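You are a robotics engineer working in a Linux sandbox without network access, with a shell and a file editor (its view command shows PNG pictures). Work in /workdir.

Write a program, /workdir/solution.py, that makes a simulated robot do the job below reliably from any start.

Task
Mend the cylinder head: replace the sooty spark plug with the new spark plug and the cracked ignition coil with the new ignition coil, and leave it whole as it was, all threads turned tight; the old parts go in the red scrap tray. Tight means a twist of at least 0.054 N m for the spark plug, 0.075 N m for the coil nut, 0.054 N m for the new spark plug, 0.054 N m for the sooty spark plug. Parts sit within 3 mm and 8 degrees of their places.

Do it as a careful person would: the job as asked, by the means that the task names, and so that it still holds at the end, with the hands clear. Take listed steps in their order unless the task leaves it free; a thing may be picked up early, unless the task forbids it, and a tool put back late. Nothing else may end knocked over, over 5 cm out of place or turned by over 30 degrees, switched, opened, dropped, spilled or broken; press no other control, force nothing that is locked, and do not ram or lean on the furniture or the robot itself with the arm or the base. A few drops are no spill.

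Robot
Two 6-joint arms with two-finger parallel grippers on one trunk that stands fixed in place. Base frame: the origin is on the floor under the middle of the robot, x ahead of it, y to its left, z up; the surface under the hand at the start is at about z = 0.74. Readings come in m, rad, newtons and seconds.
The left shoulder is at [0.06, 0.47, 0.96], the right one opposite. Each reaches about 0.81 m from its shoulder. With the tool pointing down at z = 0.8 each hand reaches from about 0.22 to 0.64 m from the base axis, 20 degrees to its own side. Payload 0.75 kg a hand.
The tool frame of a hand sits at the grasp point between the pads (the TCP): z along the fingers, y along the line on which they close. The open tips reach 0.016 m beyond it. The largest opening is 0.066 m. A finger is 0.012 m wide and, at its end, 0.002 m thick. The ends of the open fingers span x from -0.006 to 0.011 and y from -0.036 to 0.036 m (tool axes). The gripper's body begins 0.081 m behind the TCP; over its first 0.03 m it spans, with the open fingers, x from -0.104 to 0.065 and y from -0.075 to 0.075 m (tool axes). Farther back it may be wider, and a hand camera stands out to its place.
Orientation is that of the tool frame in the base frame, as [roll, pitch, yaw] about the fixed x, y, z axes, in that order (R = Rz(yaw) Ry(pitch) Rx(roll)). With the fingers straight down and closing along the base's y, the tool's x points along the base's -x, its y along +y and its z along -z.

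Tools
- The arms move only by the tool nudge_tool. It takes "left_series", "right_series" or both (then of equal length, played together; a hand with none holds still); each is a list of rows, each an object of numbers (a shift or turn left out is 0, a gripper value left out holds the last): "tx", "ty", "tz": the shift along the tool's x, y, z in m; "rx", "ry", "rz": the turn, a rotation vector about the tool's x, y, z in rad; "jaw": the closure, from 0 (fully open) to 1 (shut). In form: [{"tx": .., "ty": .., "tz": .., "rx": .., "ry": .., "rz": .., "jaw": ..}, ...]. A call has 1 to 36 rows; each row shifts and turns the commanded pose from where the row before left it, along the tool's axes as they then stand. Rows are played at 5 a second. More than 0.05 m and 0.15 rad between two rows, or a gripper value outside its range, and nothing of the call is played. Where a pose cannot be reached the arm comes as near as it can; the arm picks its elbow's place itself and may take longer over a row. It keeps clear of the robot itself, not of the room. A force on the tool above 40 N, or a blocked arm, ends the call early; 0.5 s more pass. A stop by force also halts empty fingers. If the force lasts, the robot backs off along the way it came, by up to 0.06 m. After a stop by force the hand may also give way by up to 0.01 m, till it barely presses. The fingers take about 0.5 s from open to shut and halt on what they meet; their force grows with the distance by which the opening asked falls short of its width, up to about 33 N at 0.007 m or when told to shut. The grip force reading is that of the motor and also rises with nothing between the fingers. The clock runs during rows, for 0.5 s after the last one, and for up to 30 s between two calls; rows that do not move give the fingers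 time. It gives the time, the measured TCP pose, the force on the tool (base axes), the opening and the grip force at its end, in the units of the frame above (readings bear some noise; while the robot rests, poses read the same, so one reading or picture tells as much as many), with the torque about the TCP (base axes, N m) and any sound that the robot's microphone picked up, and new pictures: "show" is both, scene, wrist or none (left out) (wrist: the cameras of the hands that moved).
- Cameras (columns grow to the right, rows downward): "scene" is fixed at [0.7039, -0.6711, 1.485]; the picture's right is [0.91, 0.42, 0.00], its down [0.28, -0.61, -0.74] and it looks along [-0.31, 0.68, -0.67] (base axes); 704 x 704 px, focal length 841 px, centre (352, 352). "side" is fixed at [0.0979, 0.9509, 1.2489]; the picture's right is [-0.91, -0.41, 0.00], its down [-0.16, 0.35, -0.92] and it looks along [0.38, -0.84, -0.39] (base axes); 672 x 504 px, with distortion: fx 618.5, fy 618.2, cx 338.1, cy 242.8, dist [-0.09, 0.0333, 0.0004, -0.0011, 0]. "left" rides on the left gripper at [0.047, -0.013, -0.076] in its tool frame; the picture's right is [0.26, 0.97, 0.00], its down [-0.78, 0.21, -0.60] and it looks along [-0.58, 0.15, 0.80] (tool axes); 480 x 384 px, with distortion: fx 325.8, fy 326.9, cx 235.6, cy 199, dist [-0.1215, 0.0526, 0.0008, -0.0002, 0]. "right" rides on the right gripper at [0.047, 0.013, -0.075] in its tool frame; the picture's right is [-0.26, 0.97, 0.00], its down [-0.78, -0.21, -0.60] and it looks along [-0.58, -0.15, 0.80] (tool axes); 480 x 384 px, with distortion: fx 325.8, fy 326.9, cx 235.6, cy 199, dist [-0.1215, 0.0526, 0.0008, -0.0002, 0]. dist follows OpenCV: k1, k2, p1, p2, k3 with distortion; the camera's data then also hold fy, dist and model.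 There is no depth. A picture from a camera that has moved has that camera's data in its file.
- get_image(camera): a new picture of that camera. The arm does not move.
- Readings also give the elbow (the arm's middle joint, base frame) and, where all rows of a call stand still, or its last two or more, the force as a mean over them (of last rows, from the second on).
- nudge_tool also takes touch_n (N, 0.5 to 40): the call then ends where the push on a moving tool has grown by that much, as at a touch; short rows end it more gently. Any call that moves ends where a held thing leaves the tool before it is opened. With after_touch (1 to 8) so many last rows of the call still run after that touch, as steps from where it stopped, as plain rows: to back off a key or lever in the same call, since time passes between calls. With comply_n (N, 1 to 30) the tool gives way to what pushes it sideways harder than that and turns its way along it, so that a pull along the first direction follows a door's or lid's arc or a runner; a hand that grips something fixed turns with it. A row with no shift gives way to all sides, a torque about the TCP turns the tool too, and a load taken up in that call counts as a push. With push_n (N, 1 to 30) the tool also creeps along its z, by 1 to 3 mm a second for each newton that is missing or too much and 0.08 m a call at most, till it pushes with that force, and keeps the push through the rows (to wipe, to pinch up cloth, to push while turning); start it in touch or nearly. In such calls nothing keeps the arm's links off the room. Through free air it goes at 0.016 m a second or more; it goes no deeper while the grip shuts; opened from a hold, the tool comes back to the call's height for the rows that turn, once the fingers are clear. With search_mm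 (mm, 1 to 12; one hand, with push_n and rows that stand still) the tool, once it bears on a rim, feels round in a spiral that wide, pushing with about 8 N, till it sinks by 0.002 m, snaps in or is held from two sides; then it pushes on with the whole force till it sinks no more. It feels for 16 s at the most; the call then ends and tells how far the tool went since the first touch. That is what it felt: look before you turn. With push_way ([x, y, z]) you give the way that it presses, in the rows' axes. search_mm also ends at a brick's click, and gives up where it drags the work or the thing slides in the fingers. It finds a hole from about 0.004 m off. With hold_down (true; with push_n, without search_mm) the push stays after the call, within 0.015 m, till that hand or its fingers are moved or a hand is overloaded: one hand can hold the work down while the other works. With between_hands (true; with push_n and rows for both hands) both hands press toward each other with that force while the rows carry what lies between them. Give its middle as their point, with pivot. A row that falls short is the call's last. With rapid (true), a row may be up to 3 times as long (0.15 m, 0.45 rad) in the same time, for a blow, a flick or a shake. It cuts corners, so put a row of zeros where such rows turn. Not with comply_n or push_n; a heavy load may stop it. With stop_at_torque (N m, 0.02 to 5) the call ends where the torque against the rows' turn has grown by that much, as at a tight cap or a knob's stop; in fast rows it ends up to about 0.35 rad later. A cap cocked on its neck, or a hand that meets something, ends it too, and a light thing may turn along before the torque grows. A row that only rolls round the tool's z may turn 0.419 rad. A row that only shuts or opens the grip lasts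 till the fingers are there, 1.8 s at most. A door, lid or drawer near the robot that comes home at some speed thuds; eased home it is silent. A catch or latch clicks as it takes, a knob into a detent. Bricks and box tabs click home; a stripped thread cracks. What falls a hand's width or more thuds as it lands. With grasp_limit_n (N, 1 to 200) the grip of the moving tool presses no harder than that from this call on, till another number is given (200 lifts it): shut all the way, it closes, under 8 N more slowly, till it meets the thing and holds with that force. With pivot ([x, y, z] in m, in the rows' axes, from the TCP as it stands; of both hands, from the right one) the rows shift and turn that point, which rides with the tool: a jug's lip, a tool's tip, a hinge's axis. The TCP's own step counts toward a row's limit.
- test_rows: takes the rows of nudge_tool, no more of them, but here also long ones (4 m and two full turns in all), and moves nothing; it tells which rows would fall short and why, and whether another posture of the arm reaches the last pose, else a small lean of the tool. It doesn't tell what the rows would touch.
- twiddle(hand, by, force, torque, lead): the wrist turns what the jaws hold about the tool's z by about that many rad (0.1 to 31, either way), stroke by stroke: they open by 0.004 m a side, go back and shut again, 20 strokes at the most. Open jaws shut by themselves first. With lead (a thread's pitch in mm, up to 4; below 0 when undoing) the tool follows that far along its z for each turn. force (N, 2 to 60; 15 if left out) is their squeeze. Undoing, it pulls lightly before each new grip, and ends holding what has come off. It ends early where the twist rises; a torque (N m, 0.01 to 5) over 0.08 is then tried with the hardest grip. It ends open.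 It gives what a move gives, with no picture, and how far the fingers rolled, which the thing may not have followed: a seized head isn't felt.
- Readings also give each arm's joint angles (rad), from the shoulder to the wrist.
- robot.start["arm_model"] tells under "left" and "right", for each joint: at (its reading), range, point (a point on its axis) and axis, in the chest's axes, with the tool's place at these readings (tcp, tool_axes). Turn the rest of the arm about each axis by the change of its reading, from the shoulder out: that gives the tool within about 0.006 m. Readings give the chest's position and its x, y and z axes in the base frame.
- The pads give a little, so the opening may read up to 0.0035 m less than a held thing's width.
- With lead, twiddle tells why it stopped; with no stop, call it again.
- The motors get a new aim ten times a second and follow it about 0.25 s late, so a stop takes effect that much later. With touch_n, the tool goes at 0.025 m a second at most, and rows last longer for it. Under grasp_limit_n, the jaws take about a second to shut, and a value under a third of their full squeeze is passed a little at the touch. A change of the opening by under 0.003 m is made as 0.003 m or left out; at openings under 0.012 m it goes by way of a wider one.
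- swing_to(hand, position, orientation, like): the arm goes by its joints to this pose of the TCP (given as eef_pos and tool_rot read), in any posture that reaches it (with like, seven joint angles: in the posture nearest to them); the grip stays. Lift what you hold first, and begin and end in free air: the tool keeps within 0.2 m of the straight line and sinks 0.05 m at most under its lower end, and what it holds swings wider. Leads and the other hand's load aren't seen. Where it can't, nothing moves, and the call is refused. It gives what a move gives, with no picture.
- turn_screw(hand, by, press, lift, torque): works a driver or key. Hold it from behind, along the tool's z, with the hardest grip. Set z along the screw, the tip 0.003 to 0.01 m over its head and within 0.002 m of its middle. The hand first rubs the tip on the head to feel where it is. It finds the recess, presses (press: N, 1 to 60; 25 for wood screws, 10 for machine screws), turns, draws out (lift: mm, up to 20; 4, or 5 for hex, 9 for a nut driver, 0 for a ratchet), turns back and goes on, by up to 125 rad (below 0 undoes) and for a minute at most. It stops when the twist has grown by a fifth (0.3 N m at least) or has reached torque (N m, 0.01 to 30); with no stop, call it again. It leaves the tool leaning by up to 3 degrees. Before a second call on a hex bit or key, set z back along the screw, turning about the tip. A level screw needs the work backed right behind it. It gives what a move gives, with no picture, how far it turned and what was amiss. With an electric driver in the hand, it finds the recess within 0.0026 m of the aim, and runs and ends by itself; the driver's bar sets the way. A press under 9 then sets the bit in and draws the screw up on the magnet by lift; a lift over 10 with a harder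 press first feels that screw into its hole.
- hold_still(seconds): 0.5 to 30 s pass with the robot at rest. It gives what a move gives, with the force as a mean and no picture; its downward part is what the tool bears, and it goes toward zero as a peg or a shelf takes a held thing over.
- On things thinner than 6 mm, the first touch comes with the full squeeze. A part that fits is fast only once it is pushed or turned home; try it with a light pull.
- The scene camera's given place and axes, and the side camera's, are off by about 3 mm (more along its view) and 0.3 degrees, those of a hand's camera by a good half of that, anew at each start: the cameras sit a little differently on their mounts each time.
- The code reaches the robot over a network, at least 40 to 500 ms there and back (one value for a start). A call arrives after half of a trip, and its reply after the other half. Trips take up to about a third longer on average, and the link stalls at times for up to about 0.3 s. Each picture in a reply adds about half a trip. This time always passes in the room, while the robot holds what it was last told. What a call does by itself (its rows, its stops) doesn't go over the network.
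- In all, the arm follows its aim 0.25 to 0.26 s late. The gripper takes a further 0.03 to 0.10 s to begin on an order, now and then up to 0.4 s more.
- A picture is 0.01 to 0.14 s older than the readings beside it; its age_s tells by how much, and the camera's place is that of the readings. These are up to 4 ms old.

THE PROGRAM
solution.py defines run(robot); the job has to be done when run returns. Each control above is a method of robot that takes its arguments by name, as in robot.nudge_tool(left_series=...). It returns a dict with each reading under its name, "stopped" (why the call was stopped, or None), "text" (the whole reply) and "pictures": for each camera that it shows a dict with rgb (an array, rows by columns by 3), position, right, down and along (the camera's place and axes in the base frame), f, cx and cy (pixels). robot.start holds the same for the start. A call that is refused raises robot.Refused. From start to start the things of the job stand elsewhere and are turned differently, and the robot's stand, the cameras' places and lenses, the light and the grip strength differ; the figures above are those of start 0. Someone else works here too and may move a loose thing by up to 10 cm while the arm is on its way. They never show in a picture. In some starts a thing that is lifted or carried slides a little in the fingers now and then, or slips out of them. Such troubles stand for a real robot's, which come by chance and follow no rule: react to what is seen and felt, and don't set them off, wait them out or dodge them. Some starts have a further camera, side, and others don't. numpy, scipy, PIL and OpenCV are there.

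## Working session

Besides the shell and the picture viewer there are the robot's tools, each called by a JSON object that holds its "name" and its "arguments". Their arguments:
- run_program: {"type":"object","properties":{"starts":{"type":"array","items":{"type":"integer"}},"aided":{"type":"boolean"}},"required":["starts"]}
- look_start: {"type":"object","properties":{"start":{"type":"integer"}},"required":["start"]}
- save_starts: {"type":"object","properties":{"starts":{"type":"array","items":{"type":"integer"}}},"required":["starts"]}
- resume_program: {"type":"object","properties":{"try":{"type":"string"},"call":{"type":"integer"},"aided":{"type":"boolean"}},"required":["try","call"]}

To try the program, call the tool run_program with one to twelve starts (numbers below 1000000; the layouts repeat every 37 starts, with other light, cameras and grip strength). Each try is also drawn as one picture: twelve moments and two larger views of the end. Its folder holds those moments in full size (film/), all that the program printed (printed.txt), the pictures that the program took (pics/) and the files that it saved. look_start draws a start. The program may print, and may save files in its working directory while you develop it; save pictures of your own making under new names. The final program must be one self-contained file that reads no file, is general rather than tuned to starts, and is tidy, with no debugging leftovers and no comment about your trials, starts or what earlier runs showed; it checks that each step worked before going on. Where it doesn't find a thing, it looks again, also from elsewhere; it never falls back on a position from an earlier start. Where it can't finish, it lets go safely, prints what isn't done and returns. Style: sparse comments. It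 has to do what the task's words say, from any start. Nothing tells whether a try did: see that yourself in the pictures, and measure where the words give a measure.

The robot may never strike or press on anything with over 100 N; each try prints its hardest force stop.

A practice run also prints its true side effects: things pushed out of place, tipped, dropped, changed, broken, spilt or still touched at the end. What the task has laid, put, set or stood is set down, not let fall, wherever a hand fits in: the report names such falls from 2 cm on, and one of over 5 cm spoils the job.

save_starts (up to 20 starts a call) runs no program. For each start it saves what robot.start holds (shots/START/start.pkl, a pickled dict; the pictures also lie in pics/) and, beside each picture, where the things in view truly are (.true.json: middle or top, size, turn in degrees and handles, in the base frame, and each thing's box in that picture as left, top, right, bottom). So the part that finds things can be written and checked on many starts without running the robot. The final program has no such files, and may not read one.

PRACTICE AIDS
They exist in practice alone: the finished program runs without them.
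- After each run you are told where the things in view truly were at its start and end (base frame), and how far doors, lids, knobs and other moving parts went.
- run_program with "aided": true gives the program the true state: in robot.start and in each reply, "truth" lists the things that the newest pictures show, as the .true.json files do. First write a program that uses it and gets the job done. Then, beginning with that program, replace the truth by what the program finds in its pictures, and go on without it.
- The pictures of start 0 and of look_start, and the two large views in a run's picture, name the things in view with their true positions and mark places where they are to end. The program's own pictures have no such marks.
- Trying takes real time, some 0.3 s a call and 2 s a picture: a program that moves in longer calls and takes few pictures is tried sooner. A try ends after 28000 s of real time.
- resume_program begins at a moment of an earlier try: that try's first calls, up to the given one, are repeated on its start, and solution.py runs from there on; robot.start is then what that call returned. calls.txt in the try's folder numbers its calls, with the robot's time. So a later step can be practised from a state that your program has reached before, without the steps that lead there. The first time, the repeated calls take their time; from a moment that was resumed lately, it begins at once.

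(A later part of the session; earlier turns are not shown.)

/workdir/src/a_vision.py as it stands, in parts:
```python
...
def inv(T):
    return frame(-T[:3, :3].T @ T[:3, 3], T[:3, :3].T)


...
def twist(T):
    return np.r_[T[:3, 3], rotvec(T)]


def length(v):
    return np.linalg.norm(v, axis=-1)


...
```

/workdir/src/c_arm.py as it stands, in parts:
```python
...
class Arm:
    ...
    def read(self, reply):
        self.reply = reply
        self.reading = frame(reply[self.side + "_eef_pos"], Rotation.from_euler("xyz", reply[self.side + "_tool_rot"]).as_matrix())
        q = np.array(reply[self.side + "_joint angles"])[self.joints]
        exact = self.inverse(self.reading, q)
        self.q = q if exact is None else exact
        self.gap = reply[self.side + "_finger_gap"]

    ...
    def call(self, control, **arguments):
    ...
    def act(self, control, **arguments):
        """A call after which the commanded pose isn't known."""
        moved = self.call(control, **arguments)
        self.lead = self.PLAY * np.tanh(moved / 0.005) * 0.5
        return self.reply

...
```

```bash
cd /workdir && ls && wc -l src/*.py dev/*.py && cat src/c_arm.py
```

```text
__pycache__
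dev
pics
runs
shots
solution.py
src
start0
  275 src/a_vision.py
  104 src/b_models.py
  208 src/c_arm.py
   58 src/d_task.py
   39 dev/cal.py
   18 dev/cal2.py
   24 dev/errm.py
   52 dev/ex.py
   23 dev/fitb.py
   16 dev/fitf.py
   35 dev/fith.py
   62 dev/harness.py
   18 dev/lay.py
  151 dev/model.py
   11 dev/mont.py
   17 dev/ortho.py
   51 dev/sfm.py
   15 dev/util.py
   12 dev/v1.py
   10 dev/v2.py
   27 dev/v3.py
   13 dev/v4.py
   16 dev/x.py
   15 dev/zoom.py
 1270 total


class Trouble(Exception):
    """A step that could not be done."""


def downward(at, yaw=0.0, lean=(0, 0, 0)):
    """Tool pose with the fingers down and the hand camera towards the robot at yaw 0, then leant by a rotation vector."""
    return frame(at, (frame(turn=lean) @ frame(turn=yaw * Z))[:3, :3] @ np.diag([-1.0, 1, -1]))


def between(a, b, share):
    step = frame(turn=share * rotvec(inv(a) @ b))
    return frame(a[:3, 3] + share * (b[:3, 3] - a[:3, 3]), (a @ step)[:3, :3])


def raised(pose, height):
    return frame(height * Z) @ pose


class Arm:
    """One arm. Its poses are true ones in the work frame, from the readings and what its camera has shown."""

    PLAY = np.array([1.5, 10, 6, 2, 2.5, 2.5]) * 1e-3
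    STRAY = spread(0.4, 0.12)
    OPEN = 0.066

    def __init__(self, robot, side):
        self.robot, self.side = robot, side
        start = robot.start
        model = start["arm_model"][side]
        self.joints = [k for k, (low, high) in enumerate(model["range"]) if high > low]
        chest = frame(start["chest position"], np.transpose(start["chest axes"]))
        self.zero, self.limits = (np.array(model[key])[self.joints] for key in ("at", "range"))
        self.pivots = apply(chest, model["point"])[self.joints]
        self.axes = unit(np.array(model["axis"])[self.joints] @ chest[:3, :3].T)
        self.home = chest @ frame(model["tcp"], Rotation.from_matrix(np.transpose(model["tool_axes"])).as_matrix())
        self.lead = np.zeros(6)
        self.read(start)
        self.base = np.eye(4)
        self.nominal_mount = inv(self.reading) @ View(start["pictures"][side]).pose
        # Errors of the joints' zeros, the base in the work frame, the camera's mount and the pose of the moment.
        self.errors = np.zeros(24)
        self.cov = block_diag(np.diag(np.array([25, 8, 8, 50, 25, 45]) ** 2 * 1e-6),
                              spread((20, 20, 5), (0.3, 0.3, 4)), spread(2, 0.25), self.STRAY)

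    def forward(self, q):
        pose, axes, pivots = np.eye(4), [], []
        for turn, axis, pivot in zip(Rotation.from_rotvec(self.axes * (q - self.zero)[:, None]).as_matrix(), self.axes, self.pivots):
            axes.append(pose[:3, :3] @ axis)
            pivots.append(apply(pose, pivot))
            pose = pose @ frame(pivot - turn @ pivot, turn)
        pose = pose @ self.home
        return pose, np.vstack([np.cross(axes, pose[:3, 3] - pivots).T, np.transpose(axes)])

    def inverse(self, goal, q):
        scale = np.array([1, 1, 1, 0.2, 0.2, 0.2])
        for _ in range(60):
            pose, jacobian = self.forward(q)
            miss = scale * np.r_[goal[:3, 3] - pose[:3, 3], rotvec(goal @ inv(pose))]
            if length(miss) < 2e-6:
                return q
            jacobian = jacobian * scale[:, None]
            step = np.linalg.solve(jacobian.T @ jacobian + 1e-5 * np.eye(6), jacobian.T @ miss)
            q = np.clip(q + step * min(1, 0.3 / np.abs(step).max()), *self.limits.T)
        return None

    def read(self, reply):
        self.reply = reply
        self.reading = frame(reply[self.side + "_eef_pos"], Rotation.from_euler("xyz", reply[self.side + "_tool_rot"]).as_matrix())
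        q = np.array(reply[self.side + "_joint angles"])[self.joints]
        exact = self.inverse(self.reading, q)
        self.q = q if exact is None else exact
        self.gap = reply[self.side + "_finger_gap"]

    def pose_at(self, q, errors):
        return frame(errors[6:9], errors[9:12]) @ self.base @ self.forward(q + errors[:6])[0] @ frame(errors[18:21], errors[21:])

    def mount_at(self, errors):
        return frame(errors[12:15], errors[15:18]) @ self.nominal_mount

    @property
    def pose(self):
        return self.pose_at(self.q, self.errors)

    @property
    def camera(self):
        return self.pose @ self.mount_at(self.errors)

    def solve(self, goal, q=None):
        """Joint readings that put the tool at a pose, or None where it is out of easy reach."""
        e = self.errors
        q = self.inverse(inv(frame(e[6:9], e[9:12]) @ self.base) @ goal @ inv(frame(e[18:21], e[21:])), (self.q if q is None else q) + e[:6])
        if q is None:
            return None
        q = q - e[:6]
        room = np.array([0.05, 0.05, 0.2, 0.05, 0.05, 0.05])
        return q if ((q > self.limits[:, 0] + room) & (q < self.limits[:, 1] - room)).all() else None

    def learn(self, pose_of, view, shape, others=(), least=0.45, **options):
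        """Fit a shape whose pose in the camera's frame depends on the errors, and refine them by it."""
        prior = pose_of(self.errors)
        slope = np.array([twist(inv(prior) @ pose_of(self.errors + 1e-6 * e)) for e in np.eye(24)]).T / 1e-6
        cov = slope @ self.cov @ slope.T + spread(0.05, 0.02)
        fit = Fit(view, shape, prior, cov, others, **options)
        if fit.quality >= least:
            gain = self.cov @ slope.T @ np.linalg.inv(cov)
            for _ in range(3):
                self.errors = self.errors + gain @ twist(inv(pose_of(self.errors)) @ fit.pose)
            self.cov = self.cov - gain @ (cov - fit.cov) @ gain.T
        return fit

    def call(self, control, **arguments):
        before, q = self.reading, self.q
        self.read(getattr(self.robot, control)(**arguments))
        if control != "get_image":
            moved = twist(inv(before) @ self.reading)
            fade = np.r_[np.ones(18), np.full(6, 0.93 * np.exp(-(length(moved[:3]) + 0.1 * length(moved[3:])) / 0.06))]
            self.errors = self.errors * fade
            self.cov = self.cov * np.outer(fade, fade)
            self.cov[18:, 18:] += (1 - fade[-1] ** 2) * self.STRAY
        return self.q - q

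    def act(self, control, **arguments):
        """A call after which the commanded pose isn't known."""
        moved = self.call(control, **arguments)
        self.lead = self.PLAY * np.tanh(moved / 0.005) * 0.5
        return self.reply

    def nudge(self, rows, **options):
        return self.act("nudge_tool", **{self.side + "_series": rows}, **options)

    def jaw(self, gap, **options):
        rows = [{"jaw": float(np.clip(1 - gap / self.OPEN, 0, 1))}, {}]
        self.lead = self.lead - self.call("nudge_tool", **{self.side + "_series": rows}, **options)

    def path(self, goals, pace):
        """Joint angles for each row through these poses, slowing at both ends."""
        path, pose = [self.q], self.pose
        for goal in goals:
            change = twist(inv(pose) @ goal)
            count = int(np.ceil(max(length(change[:3]) / pace, length(change[3:5]) / 0.09, abs(change[5]) / 0.1, 1e-6)))
            for k in range(1, count + 1):
                share = k / count
                path.append(self.solve(between(pose, goal, share - 0.04 * np.sin(2 * np.pi * share)), path[-1]))
                if path[-1] is None:
                    return None
            pose = goal
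        return path

    def move(self, *goals, pace=0.025, rest=1, gap=None, **options):
        """Go through these poses, leading each joint by the play that its friction gives. False if stopped early."""
        path = self.path(goals, pace)
        if path is None:
            raise Trouble("a pose is out of reach")
        while len(path) > 1:
            part, path = path[:31], path[30:]
            aims = [self.q + self.lead]
            lead = self.lead
            for a, b in zip(part, part[1:]):
                share = np.clip(np.abs(b - a) / 0.0015, 0, 1) ** 2
                lead = lead + share * (self.PLAY * np.sign(b - a) - lead)
                aims.append(b + lead)
            poses = [self.forward(q)[0] for q in aims]
            rows = [dict(zip(("tx", "ty", "tz", "rx", "ry", "rz"), twist(inv(a) @ b).tolist())) for a, b in zip(poses, poses[1:])]
            if gap is not None:
                rows[0]["jaw"] = float(np.clip(1 - gap / self.OPEN, 0, 1))
            last = len(path) <= 1
            moved = self.call("nudge_tool", **{self.side + "_series": rows + [{}] * (rest * last)},
                              **(options if last else {k: v for k, v in options.items() if k != "show"}))
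            if self.reply["stopped"] or "out of reach" in self.reply["text"]:
                self.lead = np.zeros(6)
                return False
            trust = 0.6 * np.clip(np.abs(moved) / 0.005, 0, 1) * last
            self.lead = trust * lead + (1 - trust) * (aims[-1] - self.q)
        return True

    def miss(self, goal):
        """How far the tool is from a pose, in mm, with a degree counted as one."""
        change = twist(inv(goal) @ self.pose)
        return max(length(change[:3]) / MM, length(change[3:]) / DEG)

    def settle(self, goal, within=0.6, tries=4, **options):
        for _ in range(tries):
            if self.miss(goal) < within:
                break
            if not self.move(goal, **options):
                return False
        return True

    def view(self):
        if self.side not in self.reply.get("pictures", {}):
            self.call("get_image", camera=self.side)
        view = View(self.reply["pictures"][self.side])
        view.up = self.camera[2, :3]
        return view

    def fingers(self):
        return Shape(finger_solids(self.gap)), inv(self.mount_at(self.errors))

    def calibrate(self):
        """Find how the camera sits on the hand from the fingers' outline at several openings."""
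        good = 0
        for gap in (self.OPEN, 0.04, 0.022, 0.05, self.OPEN):
            self.jaw(gap, show="wrist")
            fit = self.learn(lambda e: inv(self.mount_at(e)), self.view(), self.fingers()[0], least=0.7, reach=5 if good else 20)
            good += fit.quality >= 0.7
        return good >= 2
```

```bash
cd /workdir && cat src/a_vision.py src/b_models.py
```

```text
import itertools

import cv2
import numpy as np
from scipy.linalg import block_diag
from scipy.spatial import ConvexHull
from scipy.spatial.transform import Rotation

MM = 1e-3
DEG = np.pi / 180
X, Y, Z = np.eye(3)
BENCH = (150, 152, 155)


def frame(at=(0, 0, 0), turn=(0, 0, 0)):
    T = np.eye(4)
    T[:3, :3] = Rotation.from_rotvec(turn).as_matrix() if np.ndim(turn) == 1 else turn
    T[:3, 3] = at
    return T


def inv(T):
    return frame(-T[:3, :3].T @ T[:3, 3], T[:3, :3].T)


def apply(T, points):
    return np.asarray(points) @ T[:3, :3].T + T[:3, 3]


def rotvec(T):
    return Rotation.from_matrix(T[:3, :3]).as_rotvec()


def twist(T):
    return np.r_[T[:3, 3], rotvec(T)]


def length(v):
    return np.linalg.norm(v, axis=-1)


def unit(v):
    return v / (length(v)[..., None] + 1e-12)


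class Shape:
    """A rigid thing made of convex solids, each given as (points in mm, colour, weight of its edges)."""

    def __init__(self, solids):
        self.points = np.vstack([s[0] for s in solids]) * MM
        self.colour = np.array([s[1] for s in solids], float)
        self.weight = np.array([s[2] for s in solids], float)
        self.planes, centres, radii, ends, faces, owner = [], [], [], [], [], []
        first = 0
        for index, solid in enumerate(solids):
            points = np.asarray(solid[0]) * MM
            hull = ConvexHull(points)
            eq = hull.equations
            self.planes.append(np.unique(eq.round(6), axis=0))
            centres.append((points.min(0) + points.max(0)) / 2)
            radii.append(length(points - centres[-1]).max())
            for k in range(3):
                other = hull.neighbors[:, k]
                keep = (other > np.arange(len(eq))) & ((eq[:, :3] * eq[other, :3]).sum(1) < 0.99999)
                ends.append(np.delete(hull.simplices, k, 1)[keep] + first)
                faces.append(np.stack([eq[keep], eq[other[keep]]], 1))
                owner.append(np.full(keep.sum(), index))
            first += len(points)
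        self.centres, self.radii = np.array(centres), np.array(radii)
        self.ends, self.faces, self.owner = np.vstack(ends), np.vstack(faces), np.concatenate(owner)

    def cast(self, eye, rays):
        """Distance, solid and face normal where each ray first meets the shape."""
        depth = np.full(len(rays), np.inf)
        solid = np.full(len(rays), -1)
        normal = np.zeros((len(rays), 3))
        offset = self.centres - eye
        near = (offset ** 2).sum(1) - (rays @ offset.T) ** 2 < self.radii ** 2
        for index in np.flatnonzero(near.any(0)):
            rows = np.flatnonzero(near[:, index])
            planes = self.planes[index]
            slope = rays[rows] @ planes[:, :3].T
            t = -(planes[:, :3] @ eye + planes[:, 3]) / np.where(np.abs(slope) < 1e-12, 1e-12, slope)
            entries = np.where(slope <= -1e-12, t, -np.inf)
            enter, leave = entries.max(1), np.where(slope > -1e-12, t, np.inf).min(1)
            hit = (enter < leave) & (enter > 0) & (enter < depth[rows])
            depth[rows[hit]], solid[rows[hit]] = enter[hit], index
            normal[rows[hit]] = planes[entries[hit].argmax(1), :3]
        return depth, solid, normal


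class View:
    """A picture with its lens. Poses given to it are in the camera's frame."""

    def __init__(self, picture):
        self.rgb = picture["rgb"]
        self.smooth = cv2.GaussianBlur(self.rgb.astype(np.float32), (0, 0), 0.7)
        self.focal = np.array([picture["f"], picture.get("fy", picture["f"])], float)
        self.centre = np.array([picture["cx"], picture["cy"]], float)
        self.dist = np.array(picture.get("dist", np.zeros(5)), float)
        self.size = np.array(self.rgb.shape[1::-1])
        axes = np.array([picture["right"], picture["down"], picture["along"]]).T
        self.pose = frame(picture["position"], Rotation.from_matrix(axes).as_matrix())
        self.up = self.pose[2, :3]
        self.gradient = None

    def distort(self, xy):
        k1, k2, p1, p2, k3 = self.dist
        x, y = xy[..., 0], xy[..., 1]
        r = x * x + y * y
        gain = 1 + r * (k1 + r * (k2 + r * k3))
        return np.stack([x * gain + 2 * p1 * x * y + p2 * (r + 2 * x * x),
                         y * gain + p1 * (r + 2 * y * y) + 2 * p2 * x * y], -1)

    def pixel(self, points):
        xy = np.clip(points[..., :2] / np.maximum(points[..., 2:], 1e-3), -3, 3)
        return self.distort(xy) * self.focal + self.centre

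    def ray(self, pixels):
        goal = (np.asarray(pixels) - self.centre) / self.focal
        xy = goal
        for _ in range(6):
            xy = xy + goal - self.distort(xy)
        return unit(np.concatenate([xy, np.ones_like(xy[..., :1])], -1))

    def inside(self, pixels, margin=0):
        return ((pixels >= margin) & (pixels <= self.size - 1 - margin)).all(-1)

    def sample(self, pixels):
        grid = pixels.astype(np.float32)
        return cv2.remap(self.smooth, grid[..., 0], grid[..., 1], cv2.INTER_LINEAR, borderMode=cv2.BORDER_REPLICATE)

    def render(self, things, pixels):
        """Distance, thing, solid and rough colour that the models give at these pixels."""
        rays = self.ray(pixels)
        depth = np.full(len(rays), np.inf)
        thing, solid = np.full((2, len(rays)), -1)
        colour = np.tile(np.array(BENCH, float), (len(rays), 1))
        for index, (shape, pose) in enumerate(things):
            d, s, normal = shape.cast(inv(pose)[:3, 3], rays @ pose[:3, :3])
            hit = d < depth
            depth[hit], thing[hit], solid[hit] = d[hit], index, s[hit]
            light = 0.65 + 0.35 * np.clip(normal[hit] @ pose[:3, :3].T @ self.up, -0.3, 1)
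            colour[hit] = shape.colour[s[hit]] * light[:, None]
        return depth, thing, solid, colour


class Outline:
    """Points on the edges of a shape that should show in a view, with the change of colour across each."""

    def __init__(self, view, shape, pose, others=(), spacing=3.0):
        self.view, self.shape = view, shape
        eye = inv(pose)[:3, 3]
        front = shape.faces[..., :3] @ eye + shape.faces[..., 3] > 0
        sharp = (shape.faces[:, 0, :3] * shape.faces[:, 1, :3]).sum(1) < 0.4
        edge = np.flatnonzero(((front[:, 0] != front[:, 1]) | (front.all(1) & sharp)) & (shape.weight[shape.owner] > 0))
        a, b = shape.points[shape.ends[edge]].transpose(1, 0, 2)
        span = np.r_[0, np.cumsum(length(unit(a - eye) - unit(b - eye)) * view.focal[0] + 1e-9)]
        marks = np.arange(spacing / 2, span[-1], spacing)
        k = np.searchsorted(span, marks) - 1
        self.edge, self.share = edge[k], (marks - span[k]) / (span[k + 1] - span[k])
        self.tangent = unit(b - a)[k]
        self.point = a[k] + self.share[:, None] * (b - a)[k]
        self.keep((apply(pose, self.point)[:, 2] > 0.02) & view.inside(self.project(pose)[0], 3))
        pixel, normal = self.project(pose)
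        things = [(shape, pose), *others]
        sides = [view.render(things, pixel + side * normal) for side in (-1.5, 1.5)]
        owner = shape.owner[self.edge]
        distance = length(self.point - eye)
        own = [(s[1] == 0) & (s[2] == owner) for s in sides]
        clear = [o | (s[0] > distance - 0.004) for o, s in zip(own, sides)]
        self.change = (sides[1][3] - sides[0][3]) / (sides[1][3] + sides[0][3] + 40).mean(1)[:, None]
        seen = (own[0] | own[1]) & clear[0] & clear[1] & (length(self.change) > 0.1)
        for side in (-5, 5):
            seen &= view.render(others, pixel + side * normal)[0] > distance - 0.01
        self.change = self.change[seen]
        self.keep(seen)
        self.weight = shape.weight[shape.owner[self.edge]]

    def keep(self, mask):
        self.edge, self.share, self.point, self.tangent = (
            v[mask] for v in (self.edge, self.share, self.point, self.tangent))

    def project(self, pose):
        pixel = self.view.pixel(apply(pose, self.point))
        along = unit(self.view.pixel(apply(pose, self.point + 1e-4 * self.tangent)) - pixel)
        return pixel, along[:, ::-1] * [1, -1]

    def response(self, pixel, normal, offsets):
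        """How well the picture shows the expected edge at each offset along the normal, from -1 to 1."""
        at = pixel[:, None] + offsets[None, :, None] * normal[:, None]
        along = 0.8 * normal[:, None, ::-1] * [1, -1]
        low, high = (self.view.sample(at + s * normal[:, None] + along) + self.view.sample(at + s * normal[:, None] - along)
                     for s in (-0.75, 0.75))
        step = ((high - low) * unit(self.change)[:, None]).sum(2)
        level = (high + low).mean((1, 2)) + 80
        return step / level[:, None] / np.sqrt(length(self.change))[:, None]

    def match(self, pose, reach):
        """Offsets to the nearest clear edge, how clear it is, and the offsets' derivatives by a twist of the pose."""
        pixel, normal = self.project(pose)
        offsets = np.arange(-reach - 0.5, reach + 0.75, 0.5)
        r = self.response(pixel, normal, offsets)
        peak = (r[:, 1:-1] >= r[:, :-2]) & (r[:, 1:-1] > r[:, 2:])
        liking = np.where(peak, np.tanh(r[:, 1:-1] / 0.2) / (1 + (offsets[1:-1] / (0.7 * reach)) ** 2), 0)
        rows, k = np.arange(len(r)), liking.argmax(1) + 1
        before, top, after = r[rows, k - 1], r[rows, k], r[rows, k + 1]
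        offset = offsets[k] + 0.25 * np.clip((before - after) / np.minimum(before - 2 * top + after, -1e-9), -1, 1)
        strength = np.clip((top - 0.02) / 0.08, 0, 1) * (liking.max(1) > 0)
        moves = np.concatenate([np.broadcast_to(np.eye(3), (len(r), 3, 3)), np.cross(np.eye(3), self.point[:, None])], 1)
        shifted = self.view.pixel(apply(pose, self.point[:, None] + 1e-6 * moves))
        slope = ((shifted - pixel[:, None]) * normal[:, None]).sum(2) / 1e-6
        return offset, strength, slope

    def best_shift(self, pose, reach):
        """The pose, swung about the camera to where the outline meets the picture's edges best, and its score."""
        view = self.view
        if view.gradient is None:
            soft = cv2.GaussianBlur(view.smooth, (0, 0), 1.0)
            both = np.stack([cv2.Sobel(soft, cv2.CV_32F, *d) for d in ((1, 0), (0, 1))], -1)
            view.gradient = both.reshape(*soft.shape[:2], 6) / (0.6 * soft.mean(2) + 24)[..., None]
        gradient = np.pad(view.gradient, ((reach, reach), (reach, reach), (0, 0)))
        pixel, normal = self.project(pose)
        wanted = (unit(self.change)[:, :, None] * normal[:, None]).reshape(-1, 6).astype(np.float32)
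        span = 2 * reach + 1
        score = sum(weight * np.tanh(gradient[y:y + span:2, x:x + span:2] @ want)
                    for (x, y), want, weight in zip(pixel.round().astype(int), wanted, self.weight))
        shift = np.array(np.unravel_index(score.argmax(), score.shape)[::-1]) * 2 - reach
        a, b = view.ray(np.array([pixel.mean(0), pixel.mean(0) + shift]))
        return frame(turn=np.cross(a, b)) @ pose, score.max() / self.weight.sum()


class Fit:
    """The pose of a shape in a view, from a prior pose and the covariance of a twist about it."""

    def __init__(self, view, shape, prior, cov, others=(), search=0, reach=5, start=None):
        pose = prior if start is None else start
        self.pose, self.cov, self.quality, self.count = pose, cov, 0.0, 0
        info = np.linalg.inv(cov)
        outline = Outline(view, shape, pose, others)
        if search and len(outline.point) >= 12:
            pose = outline.best_shift(pose, search)[0]
        for turn, width in enumerate(np.geomspace(reach, 1.5, 9).round(1).clip(1.5).tolist() + [1.5] * 3):
            if turn in (3, 7) or (search and turn == 0):
                outline = Outline(view, shape, pose, others)
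            if len(outline.point) < 12:
                return
            offset, strength, slope = outline.match(pose, round(2 * width) / 2)
            weight = strength * outline.weight / (1 + (offset / (0.35 * width)) ** 2) / (0.5 * width) ** 2
            hessian = slope.T @ (slope * weight[:, None]) + info
            step = np.linalg.solve(hessian, slope.T @ (weight * offset) - info @ twist(inv(prior) @ pose))
            pose = pose @ frame(step[:3], step[3:])
        self.pose, self.cov, self.count, self.outline = pose, np.linalg.inv(hessian), len(offset), outline
        self.quality = np.average((strength > 0.3) & (np.abs(offset) < 0.9), weights=outline.weight)


def spread(shift, turn):
    """Covariance of a twist from its deviations in mm and degrees."""
    return np.diag(np.r_[np.broadcast_to(shift, 3) * MM, np.broadcast_to(turn, 3) * DEG] ** 2)


def hues(view):
    """Hue in degrees, saturation and brightness against the bench, with the colour cast taken out."""
    rgb = view.smooth.reshape(-1, 3)
    grey = rgb[(np.ptp(rgb, axis=1) < 0.3 * rgb.max(1)) & (rgb.mean(1) > np.percentile(rgb.mean(1), 50))]
    white = np.median(grey, axis=0) if len(grey) else np.full(3, 128.0)
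    hsv = cv2.cvtColor(view.smooth / white.astype(np.float32), cv2.COLOR_RGB2HSV)
    return (hsv[..., 0] + 180) % 360 - 180, hsv[..., 1], hsv[..., 2]


def blobs(mask, least):
    """Pixel lists of a mask's patches, the largest first."""
    count, labels, stats, _ = cv2.connectedComponentsWithStats(mask.astype(np.uint8))
    order = 1 + np.argsort(-stats[1:, cv2.CC_STAT_AREA])
    return [np.argwhere(labels == k)[:, ::-1].astype(float) for k in order if stats[k, cv2.CC_STAT_AREA] >= least]


def ring(x, y, z, radius, sides=20, phase=0):
    angle = phase * DEG + np.arange(sides) * 2 * np.pi / sides
    return np.c_[x + radius * np.cos(angle), y + radius * np.sin(angle), np.full(sides, z)]


def lathe(x, y, profile, sides=20, phase=0):
    return np.vstack([ring(x, y, z, radius, sides, phase) for z, radius in profile])


def rod(x, y, z0, z1, radius, sides=20, phase=0):
    return lathe(x, y, [(z0, radius), (z1, radius)], sides, phase)


def box(x0, x1, y0, y1, z0, z1):
    return np.array(list(itertools.product((x0, x1), (y0, y1), (z0, z1))), float)


def slab(x0, x1, y0, y1, z0, z1, radius, fillet=0):
    """A box with round upright corners and a fillet round its top."""
    levels = [(z0, 0), (z1 - fillet, 0)]
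    if fillet:
        levels += [(z1 - 0.5 * fillet, 0.134 * fillet), (z1 - 0.134 * fillet, 0.5 * fillet), (z1, 0.98 * fillet)]
    corners = [(x1 - radius, y1 - radius), (x0 + radius, y1 - radius), (x0 + radius, y0 + radius), (x1 - radius, y0 + radius)]
    return np.vstack([ring(x, y, z, radius - inset, 12, 90 * k)[:4] for z, inset in levels for k, (x, y) in enumerate(corners)])


def placed(solids, pose):
    return [(apply(pose, points * MM) / MM, colour, weight) for points, colour, weight in solids]


# The work frame has its origin on the bench under the faulty plug, x towards the valve cover and y along the head.
ALLOY, BRASS, BLACK, BROWN = (175, 175, 172), (190, 165, 80), (45, 45, 48), (160, 90, 55)
EAR_ANGLE = np.arctan2(-22, -31)
EAR = np.array([38, 0, -23]) * MM
PLUG_SEAT = frame((0, 0, 58 * MM))
COIL_SEAT = frame((0, 0, 164 * MM), EAR_ANGLE * Z)
NUT_SEAT = frame(apply(COIL_SEAT, EAR))
STUD_TOP = 148 * MM
PLUG_IN_BLOCK = frame((0, 36.3 * MM, 5 * MM))
COIL_IN_BLOCK = frame((0, -28 * MM, 72 * MM), EAR_ANGLE * Z)


def coil_solids(new=True, bare=False):
    """Origin in the middle of the top, the ear along x."""
    colour = BLACK if new else BROWN
    solids = [(slab(-17.7, 17.7, -15.1, 15.1, -27.3, 0, 3, 3), colour, 1),
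              (np.vstack([rod(38, 0, -27, -23, 10), box(16, 17, -10, 10, -27, -23)]), colour, 1),
              (slab(-31.2, -16, -9.6, 9.6, -18, -7.6, 1.5), (85, 88, 97), 1),
              (lathe(0, 0, [(-66.3, 11.2), (-27, 10)]), (30, 28, 28) if new else (55, 40, 30), 1)]
    return solids + [(rod(38, 0, -24, -22.8, 7.1), (170, 170, 175), 1)] * bare


def nut_solids():
    """Origin in the middle of the flange's underside."""
    return [(rod(0, 0, 0, 1.2, 8.3), BRASS, 1), (rod(0, 0, 1, 9.8, 6.8), BRASS, 0.3), (rod(0, 0, 5, 9.85, 4.5), (70, 58, 25), 1)]


def plug_solids(new=True):
    """Origin at the tip."""
    steel, china = ((150, 148, 145), (225, 225, 225)) if new else ((95, 60, 30), (90, 80, 65))
    return [(rod(0, 0, 2, 12, 5, 16), steel, 0.5), (rod(0, 0, 12, 31, 7.4, 16), steel, 0.5),
            (rod(0, 0, 30, 62, 5.2, 16), china, 1), (rod(0, 0, 60, 71.8, 2.8, 12), (170, 170, 175), 0.3)]


def head_solids():
    """The head with the two sound cylinders fitted and the faulty one bare."""
    solids = [(slab(-48.6, 95, -52.7, 216.7, 46, 68.2, 7.8), ALLOY, 0.5),
              (slab(-46, 92, -50, 214, 5, 60, 4), ALLOY, 0),
              (box(-51.2, 96.8, -59.5, 223.5, 0, 9.2), ALLOY, 0.3),
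              (slab(28.7, 91, -52.1, 216.1, 68, 72.7, 2.2), BLACK, 1),
              (slab(39, 85.4, -43.4, 207.4, 72, 113.5, 7.8, 7.8), BLACK, 0.7),
              (rod(63.6, 180.9, 113, 120.2, 20.1), (235, 150, 20), 0.3)]
    for y in (-23.2, 187.2):
        solids += [(box(x, x + 30, y - 17.9, y + 17.9, 0, 3.5), (55, 85, 140), 1) for x in (-80.1, 94)]
        solids += [(rod(-67.8, y, 3, 8.3, 5.3), (190, 190, 200), 0.2)]
    for y in (-41, 41, 123, 205):
        solids += [(rod(4.5, y, 68, 74.1, 7.6, 6, 28), (105, 107, 120), 0.4), (rod(33.8, y, 72, 77.6, 4.2, 6), (130, 115, 55), 0.7)]
    for y in (0, 82, 164):
        shift = frame((0, y * MM, 0))
        px, py, _ = apply(shift, NUT_SEAT[:3, 3]) / MM
        solids += [(lathe(px, py, [(68.2, 12), (74.3, 7.7)]), (160, 160, 157), 1),
                   (lathe(px, py, [(68, 7.7), (137, 8)]), ALLOY, 1),
                   (rod(px, py, 137, STUD_TOP / MM, 3, 12), (170, 172, 180), 0),
                   (slab(-13.8, 13.8, -19.2, 19.2, 0, 1, 10.4)[:, ::-1] + (-48.8, y, 33.2), (35, 35, 35), 0.7)]
        if y:
            solids += placed(coil_solids(), shift @ COIL_SEAT) + placed(nut_solids(), shift @ NUT_SEAT)
            solids += [(rod(0, y, 68, 100, 7.4), (150, 150, 155), 0)]
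    return solids


def block_solids():
    return [(slab(-30.2, 30.2, -65.4, 65.4, 0, 28, 4.3, 0.8), (200, 155, 95), 1),
            (rod(0, 36.3, 20, 28.1, 9), (70, 45, 20), 0.5), (rod(0, -28, 20, 28.1, 12.6), (70, 45, 20), 0.3)]


def finger_solids(gap):
    """Both fingers in the tool frame."""
    tip = np.array([(8.9, -0.1, 15.6), (-1.4, -0.1, 15.6), (8.4, 2.2, 15.6), (-1.4, 2.2, 15.6)])
    root = np.array([(24.6, 5.5, -40), (-21.4, 5.5, -40), (19.5, 26.4, -40), (-21.4, 26.4, -40)])
    parts = [(np.vstack([tip, root]), 1), (np.vstack([root, 1.25 * root - 0.25 * tip]), 0),
             (rod(16.6, -53.2, 7.3, 25.1, 12.4)[:, [0, 2, 1]], 0.3), (box(-25, 22, 7.3, 25.1, -85, -54), 0)]
    return [((points + (0, gap / MM / 2, 0)) * (1, side, 1), (25, 25, 25), weight) for side in (-1, 1) for points, weight in parts]
```

```bash
cd /workdir && cat src/d_task.py dev/harness.py dev/x.py dev/mk.sh
```

```text
class Job:
    def __init__(self, robot):
        self.arm, self.spare_arm = Arm(robot, "right"), Arm(robot, "left")
        self.fitted = {"plug": placed(plug_solids(False), PLUG_SEAT), "coil": placed(coil_solids(False), COIL_SEAT),
                       "nut": placed(nut_solids(), NUT_SEAT)}
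        self.held = None

    def head(self):
        return Shape(head_solids() + sum(self.fitted.values(), []))

    def in_hand(self):
        things = [self.arm.fingers()]
        if self.held:
            things.append((self.held[0], things[0][1] @ self.held[1]))
        return things

    def on_plane(self, view, pixels, height):
        camera = self.arm.camera
        rays = view.ray(pixels) @ camera[:3, :3].T
        return camera[:3, 3] + rays * ((height - camera[2, 3]) / np.minimum(rays[..., 2], -0.05))[..., None]

    def see_head(self, **options):
        arm = self.arm
        return arm.learn(lambda e: inv(arm.pose_at(arm.q, e) @ arm.mount_at(e)), arm.view(), self.head(), self.in_hand(), **options)

    def find_head(self):
        arm = self.arm
        self.spare_arm.move(downward((0.25, 0.42, 1.08), -0.5), pace=0.035)
        arm.move(downward((0.36, -0.42, 1.05)), pace=0.035)
        arm.calibrate()
        for x, y in ((0.34, -0.14), (0.38, -0.22), (0.3, -0.05), (0.42, -0.3)):
            arm.move(downward((x, y, 1.05)), pace=0.035, rest=2, show="wrist")
            view = arm.view()
            hue, saturation, _ = hues(view)
            best = None
            for patch in blobs((hue > 9) & (hue < 27) & (saturation > 0.45), 150)[:4]:
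                spot = self.on_plane(view, patch.mean(0), 0.895)
                for yaw in np.array([0, -15, 15, -30, 30]) * DEG:
                    pose = inv(arm.camera) @ frame(spot - 0.155 * Z, yaw * Z)
                    fit = Fit(view, self.head(), pose, spread((20, 20, 10), (4, 4, 8)), self.in_hand(), search=20, reach=12)
                    if fit.count > 300 and (best is None or fit.quality > best.quality):
                        best = fit
                    if best and best.quality > 0.6:
                        break
            if best and best.quality > 0.55:
                found = arm.camera @ best.pose
                top = apply(found, 0.15 * Z)
                arm.base = inv(frame(top - 0.15 * Z, rotvec(found) * Z))
                self.see_head(start=best.pose, reach=3)
                return
        raise Trouble("the cylinder head was not found")

    def survey_head(self):
        for at, yaw in (((-0.05, 0.02, 0.24), -40), ((-0.03, -0.03, 0.21), 85), ((-0.04, -0.01, 0.2), 30)):
            self.arm.move(downward(at, yaw * DEG), rest=2, show="wrist")
            self.see_head(search=16)

import pickle as _pk, os as _os, time as _tm
np.set_printoptions(precision=1, suppress=True, linewidth=200)
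_LOG=[]; _N=[0]; _F=open('trace.txt','a'); _PIC=[]
def T(*a): print(*a,file=_F,flush=True)
def mm(T_): return np.r_[T_[:3,3]/MM]
def tilt(T_): return np.array([T_[0,2],T_[1,2]])/DEG
class Spy:
    def __init__(s,robot): s._r=robot; s.start=robot.start; s.Refused=robot.Refused
    def __getattr__(s,n):
        def f(**k):
            _N[0]+=1
            r=getattr(s._r,n)(**k); _LOG.append((_N[0],n,k,r)); s.last=r
            extra=[l for l in r['text'].split('\n') if l and not l.startswith(('time_s','left_','right_','chest','right joints','left joints'))]
            kk={a:(len(b) if 'series' in a else b) for a,b in k.items()}
            T(f"#{_N[0]} t={r.get('time_s')} {n} {kk} gap={r.get('right_finger_gap')} F={r.get('right_wrist_force')} Tz={r.get('right_ft_torque',[0]*3)[2]}",*extra)
            return r
        return f
def _overlay(view,fit):
    k=2;im=(255*(cv2.resize(view.rgb[...,::-1],None,fx=k,fy=k,interpolation=cv2.INTER_CUBIC)/255.)**0.7).astype(np.uint8)
    key=view.rgb[::40,::40].tobytes()
    if _PIC and _PIC[0]==key: im=_PIC[1]
    o=fit.outline;off,st,_=o.match(fit.pose,1.5)
    for u,a,s in zip(o.project(fit.pose)[0],off,st):
        cv2.circle(im,tuple(np.round(((u+0.5)*k-0.5)*16).astype(int)),14,(0,255,0) if s>0.3 and abs(a)<0.9 else (0,0,255),-1,cv2.LINE_AA,4)
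    _PIC[:]=[key,im];_os.makedirs('ov',exist_ok=True);cv2.imwrite(f'ov/{_N[0]:03d}.jpg',im)
_fi=Fit.__init__
def _fit(s,view,shape,prior,cov,*a,**k):
    _fi(s,view,shape,prior,cov,*a,**k)
    if s.count:
        if s.quality>0.3 or not k.get('search'): _overlay(view,s)
        T(f'    fit n={s.count} solids={len(shape.planes)} q={s.quality:.2f} d=',twist(inv(prior)@s.pose)/([MM]*3+[DEG]*3),'sd',np.sqrt(np.diag(s.cov))/([MM]*3+[DEG]*3))
Fit.__init__=_fit
_mv=Arm.move
def _move(s,*g,**k):
    ok=_mv(s,*g,**k);T('    at',mm(s.pose),'miss',mm(s.pose)-mm(g[-1]),rotvec(s.pose@inv(g[-1]))/DEG);return ok
Arm.move=_move
def truth(job,*names):
    r=job.arm.robot.last
    for t in r.get('truth',[]):
        if 'centre' in t and any(n==t['name'] for n in names):
            c=np.array(t['centre'])-job.origin
            if t['name']!='coil nut' or abs(c[1]-.06)>.003 and abs(c[1]-.142)>.003: T('    TRUTH',t['name'],c/MM,'yaw',t['yaw'],'tilt',t['tilt'])
def checkpoint(job,name):
    rb=job.arm.robot;job.arm.robot=job.spare_arm.robot=None
    _pk.dump((_N[0],job.__dict__|{'arm':job.arm.__dict__,'spare_arm':job.spare_arm.__dict__,'held':job.held and (job.held[0].__dict__,)+tuple(job.held[1:])}),open(f'ck_{name}.pkl','wb'))
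    job.arm.robot=job.spare_arm.robot=rb;T('CHECKPOINT',name,_N[0]);print('checkpoint',name,_N[0])
def begin(robot,ck=None):
    robot=Spy(robot);robot.last=robot.start
    if ck is None:
        job=Job(robot)
        h=[t for t in robot.start.get('truth',[]) if t['name']=='cylinder head']
        job.origin=np.array(h[0]['centre'])-[.022,.082,.074] if h else None
        return job
    _N[0],d=_pk.load(open('/workdir/runs/'+ck,'rb'));job=Job.__new__(Job);job.__dict__=d
    for a in('arm','spare_arm'):
        o=Arm.__new__(Arm);o.__dict__=d[a];o.robot=robot;d[a]=o
    if job.held:
        o=Shape.__new__(Shape);o.__dict__=job.held[0];job.held=(o,)+job.held[1:]
    return job
def end():
    _pk.dump(_LOG,open('log.pkl','wb'))
def run(robot):
    job=begin(robot);arm=job.arm
    try:
        job.find_head();job.survey_head()
        T(arm.errors*1e3)
        grip=downward(apply(NUT_SEAT,(0,0,0.0156+0.003)),EAR_ANGLE+np.pi)
        arm.move(raised(grip,0.025),gap=0.026,rest=2,show='wrist');job.see_head()
        arm.settle(raised(grip,0.012));job.see_head()
        arm.move(grip,pace=0.006);arm.settle(grip);job.see_head()
        checkpoint(job,'nut')
        for i in range(6):
            r=arm.act('twiddle',hand='right',by=-6.3,force=20,lead=-1.0)
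            T('   at',mm(arm.pose),tilt(arm.pose),rotvec(inv(grip)@arm.pose)/DEG)
            job.see_head();truth(job,'coil nut')
            if 'come off' in r['text'] or 'came off' in r['text']: break
    finally: end()
#!/bin/sh
cd /workdir; cat src/a_vision.py src/b_models.py src/c_arm.py src/d_task.py dev/harness.py $1 > solution.py; python3 -m py_compile solution.py
```

```bash
cd /workdir && python3 - <<'E'
s=open('src/c_arm.py').read()
old=s[s.index("    def call(self"):s.index("    def act(self")]
new='''    def call(self, control, **arguments):
        before, q = self.reading, self.q
        self.read(getattr(self.robot, control)(**arguments))
        moved = twist(inv(before) @ self.reading)
        fade = np.r_[np.ones(18), np.full(6, 0.93 * np.exp(-(length(moved[:3]) + 0.1 * length(moved[3:])) / 0.06))]
        self.errors = self.errors * fade
        self.cov = self.cov * np.outer(fade, fade)
        self.cov[18:, 18:] += (1 - fade[-1] ** 2) * self.STRAY
        return self.q - q

'''
s=s.replace(old,new)
s=s.replace('''            self.call("get_image", camera=self.side)
''','''            self.reply = dict(self.reply, pictures=self.robot.get_image(camera=self.side)["pictures"])
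''')
open('src/c_arm.py','w').write(s)
h=open('dev/harness.py').read()
h=h.replace("s.last=r\n","s.last=r if 'truth' in r else s.last\n")
open('dev/harness.py','w').write(h)
E
dev/mk.sh dev/x.py
```

```text
(no output)
```

{"name": "run_program", "arguments": {"starts": [25], "aided": true}}

```text
start 25: the program ran to its end; ended at 198 s after 35 calls; force stops 0; side effects: head nut is still touched; head coil old is still touched; picture: runs/008_start25/film.png
truly, at the start (base frame, m): cylinder head middle [0.405, -0.055, 0.814], turned -90.0 degrees; spark plug middle [0.383, 0.027, 0.834], turned -90.0 degrees; ignition coil middle [0.378, 0.024, 0.871], turned -90.0 degrees; coil nut middle [0.352, 0.005, 0.886], turned -90.0 degrees; spark plug middle [0.383, -0.055, 0.834], turned -90.0 degrees; ignition coil middle [0.378, -0.058, 0.871], turned -90.0 degrees; coil nut middle [0.352, -0.077, 0.886], turned -90.0 degrees; new spark plug middle [0.363, -0.315, 0.781], turned -57.0 degrees; new ignition coil middle [0.394, -0.374, 0.778], turned -57.0 degrees; coil nut middle [0.352, -0.159, 0.886], turned -90.0 degrees; sooty spark plug middle [0.383, -0.137, 0.834], turned -90.0 degrees; cracked ignition coil middle [0.378, -0.14, 0.871], turned -90.0 degrees; red scrap tray top [0.34, 0.225, 0.744], turned -90.0 degrees; red scrap tray middle [0.34, 0.225, 0.755], turned -90.0 degrees; spares block middle [0.382, -0.346, 0.754], turned -57.0 degrees
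truly, at the end (base frame, m): cylinder head middle [0.405, -0.055, 0.814], turned -90.0 degrees; spark plug middle [0.383, 0.027, 0.834], turned -90.0 degrees; ignition coil middle [0.378, 0.024, 0.871], turned -90.0 degrees; coil nut middle [0.352, 0.005, 0.886], turned -90.0 degrees; spark plug middle [0.383, -0.055, 0.834], turned -90.0 degrees; ignition coil middle [0.378, -0.058, 0.871], turned -90.0 degrees; coil nut middle [0.352, -0.077, 0.886], turned -90.0 degrees; new spark plug middle [0.363, -0.315, 0.781], turned -57.0 degrees; new ignition coil middle [0.394, -0.374, 0.778], turned -57.0 degrees; coil nut middle [0.352, -0.159, 0.887], turned 92.0 degrees; sooty spark plug middle [0.383, -0.137, 0.834], turned -90.0 degrees; cracked ignition coil middle [0.378, -0.14, 0.871], turned -90.0 degrees; red scrap tray top [0.34, 0.225, 0.744], turned -90.0 degrees; spares block middle [0.382, -0.346, 0.754], turned -57.0 degrees; red scrap tray middle [0.34, 0.225, 0.755], turned -90.0 degrees
checkpoint nut 23
```

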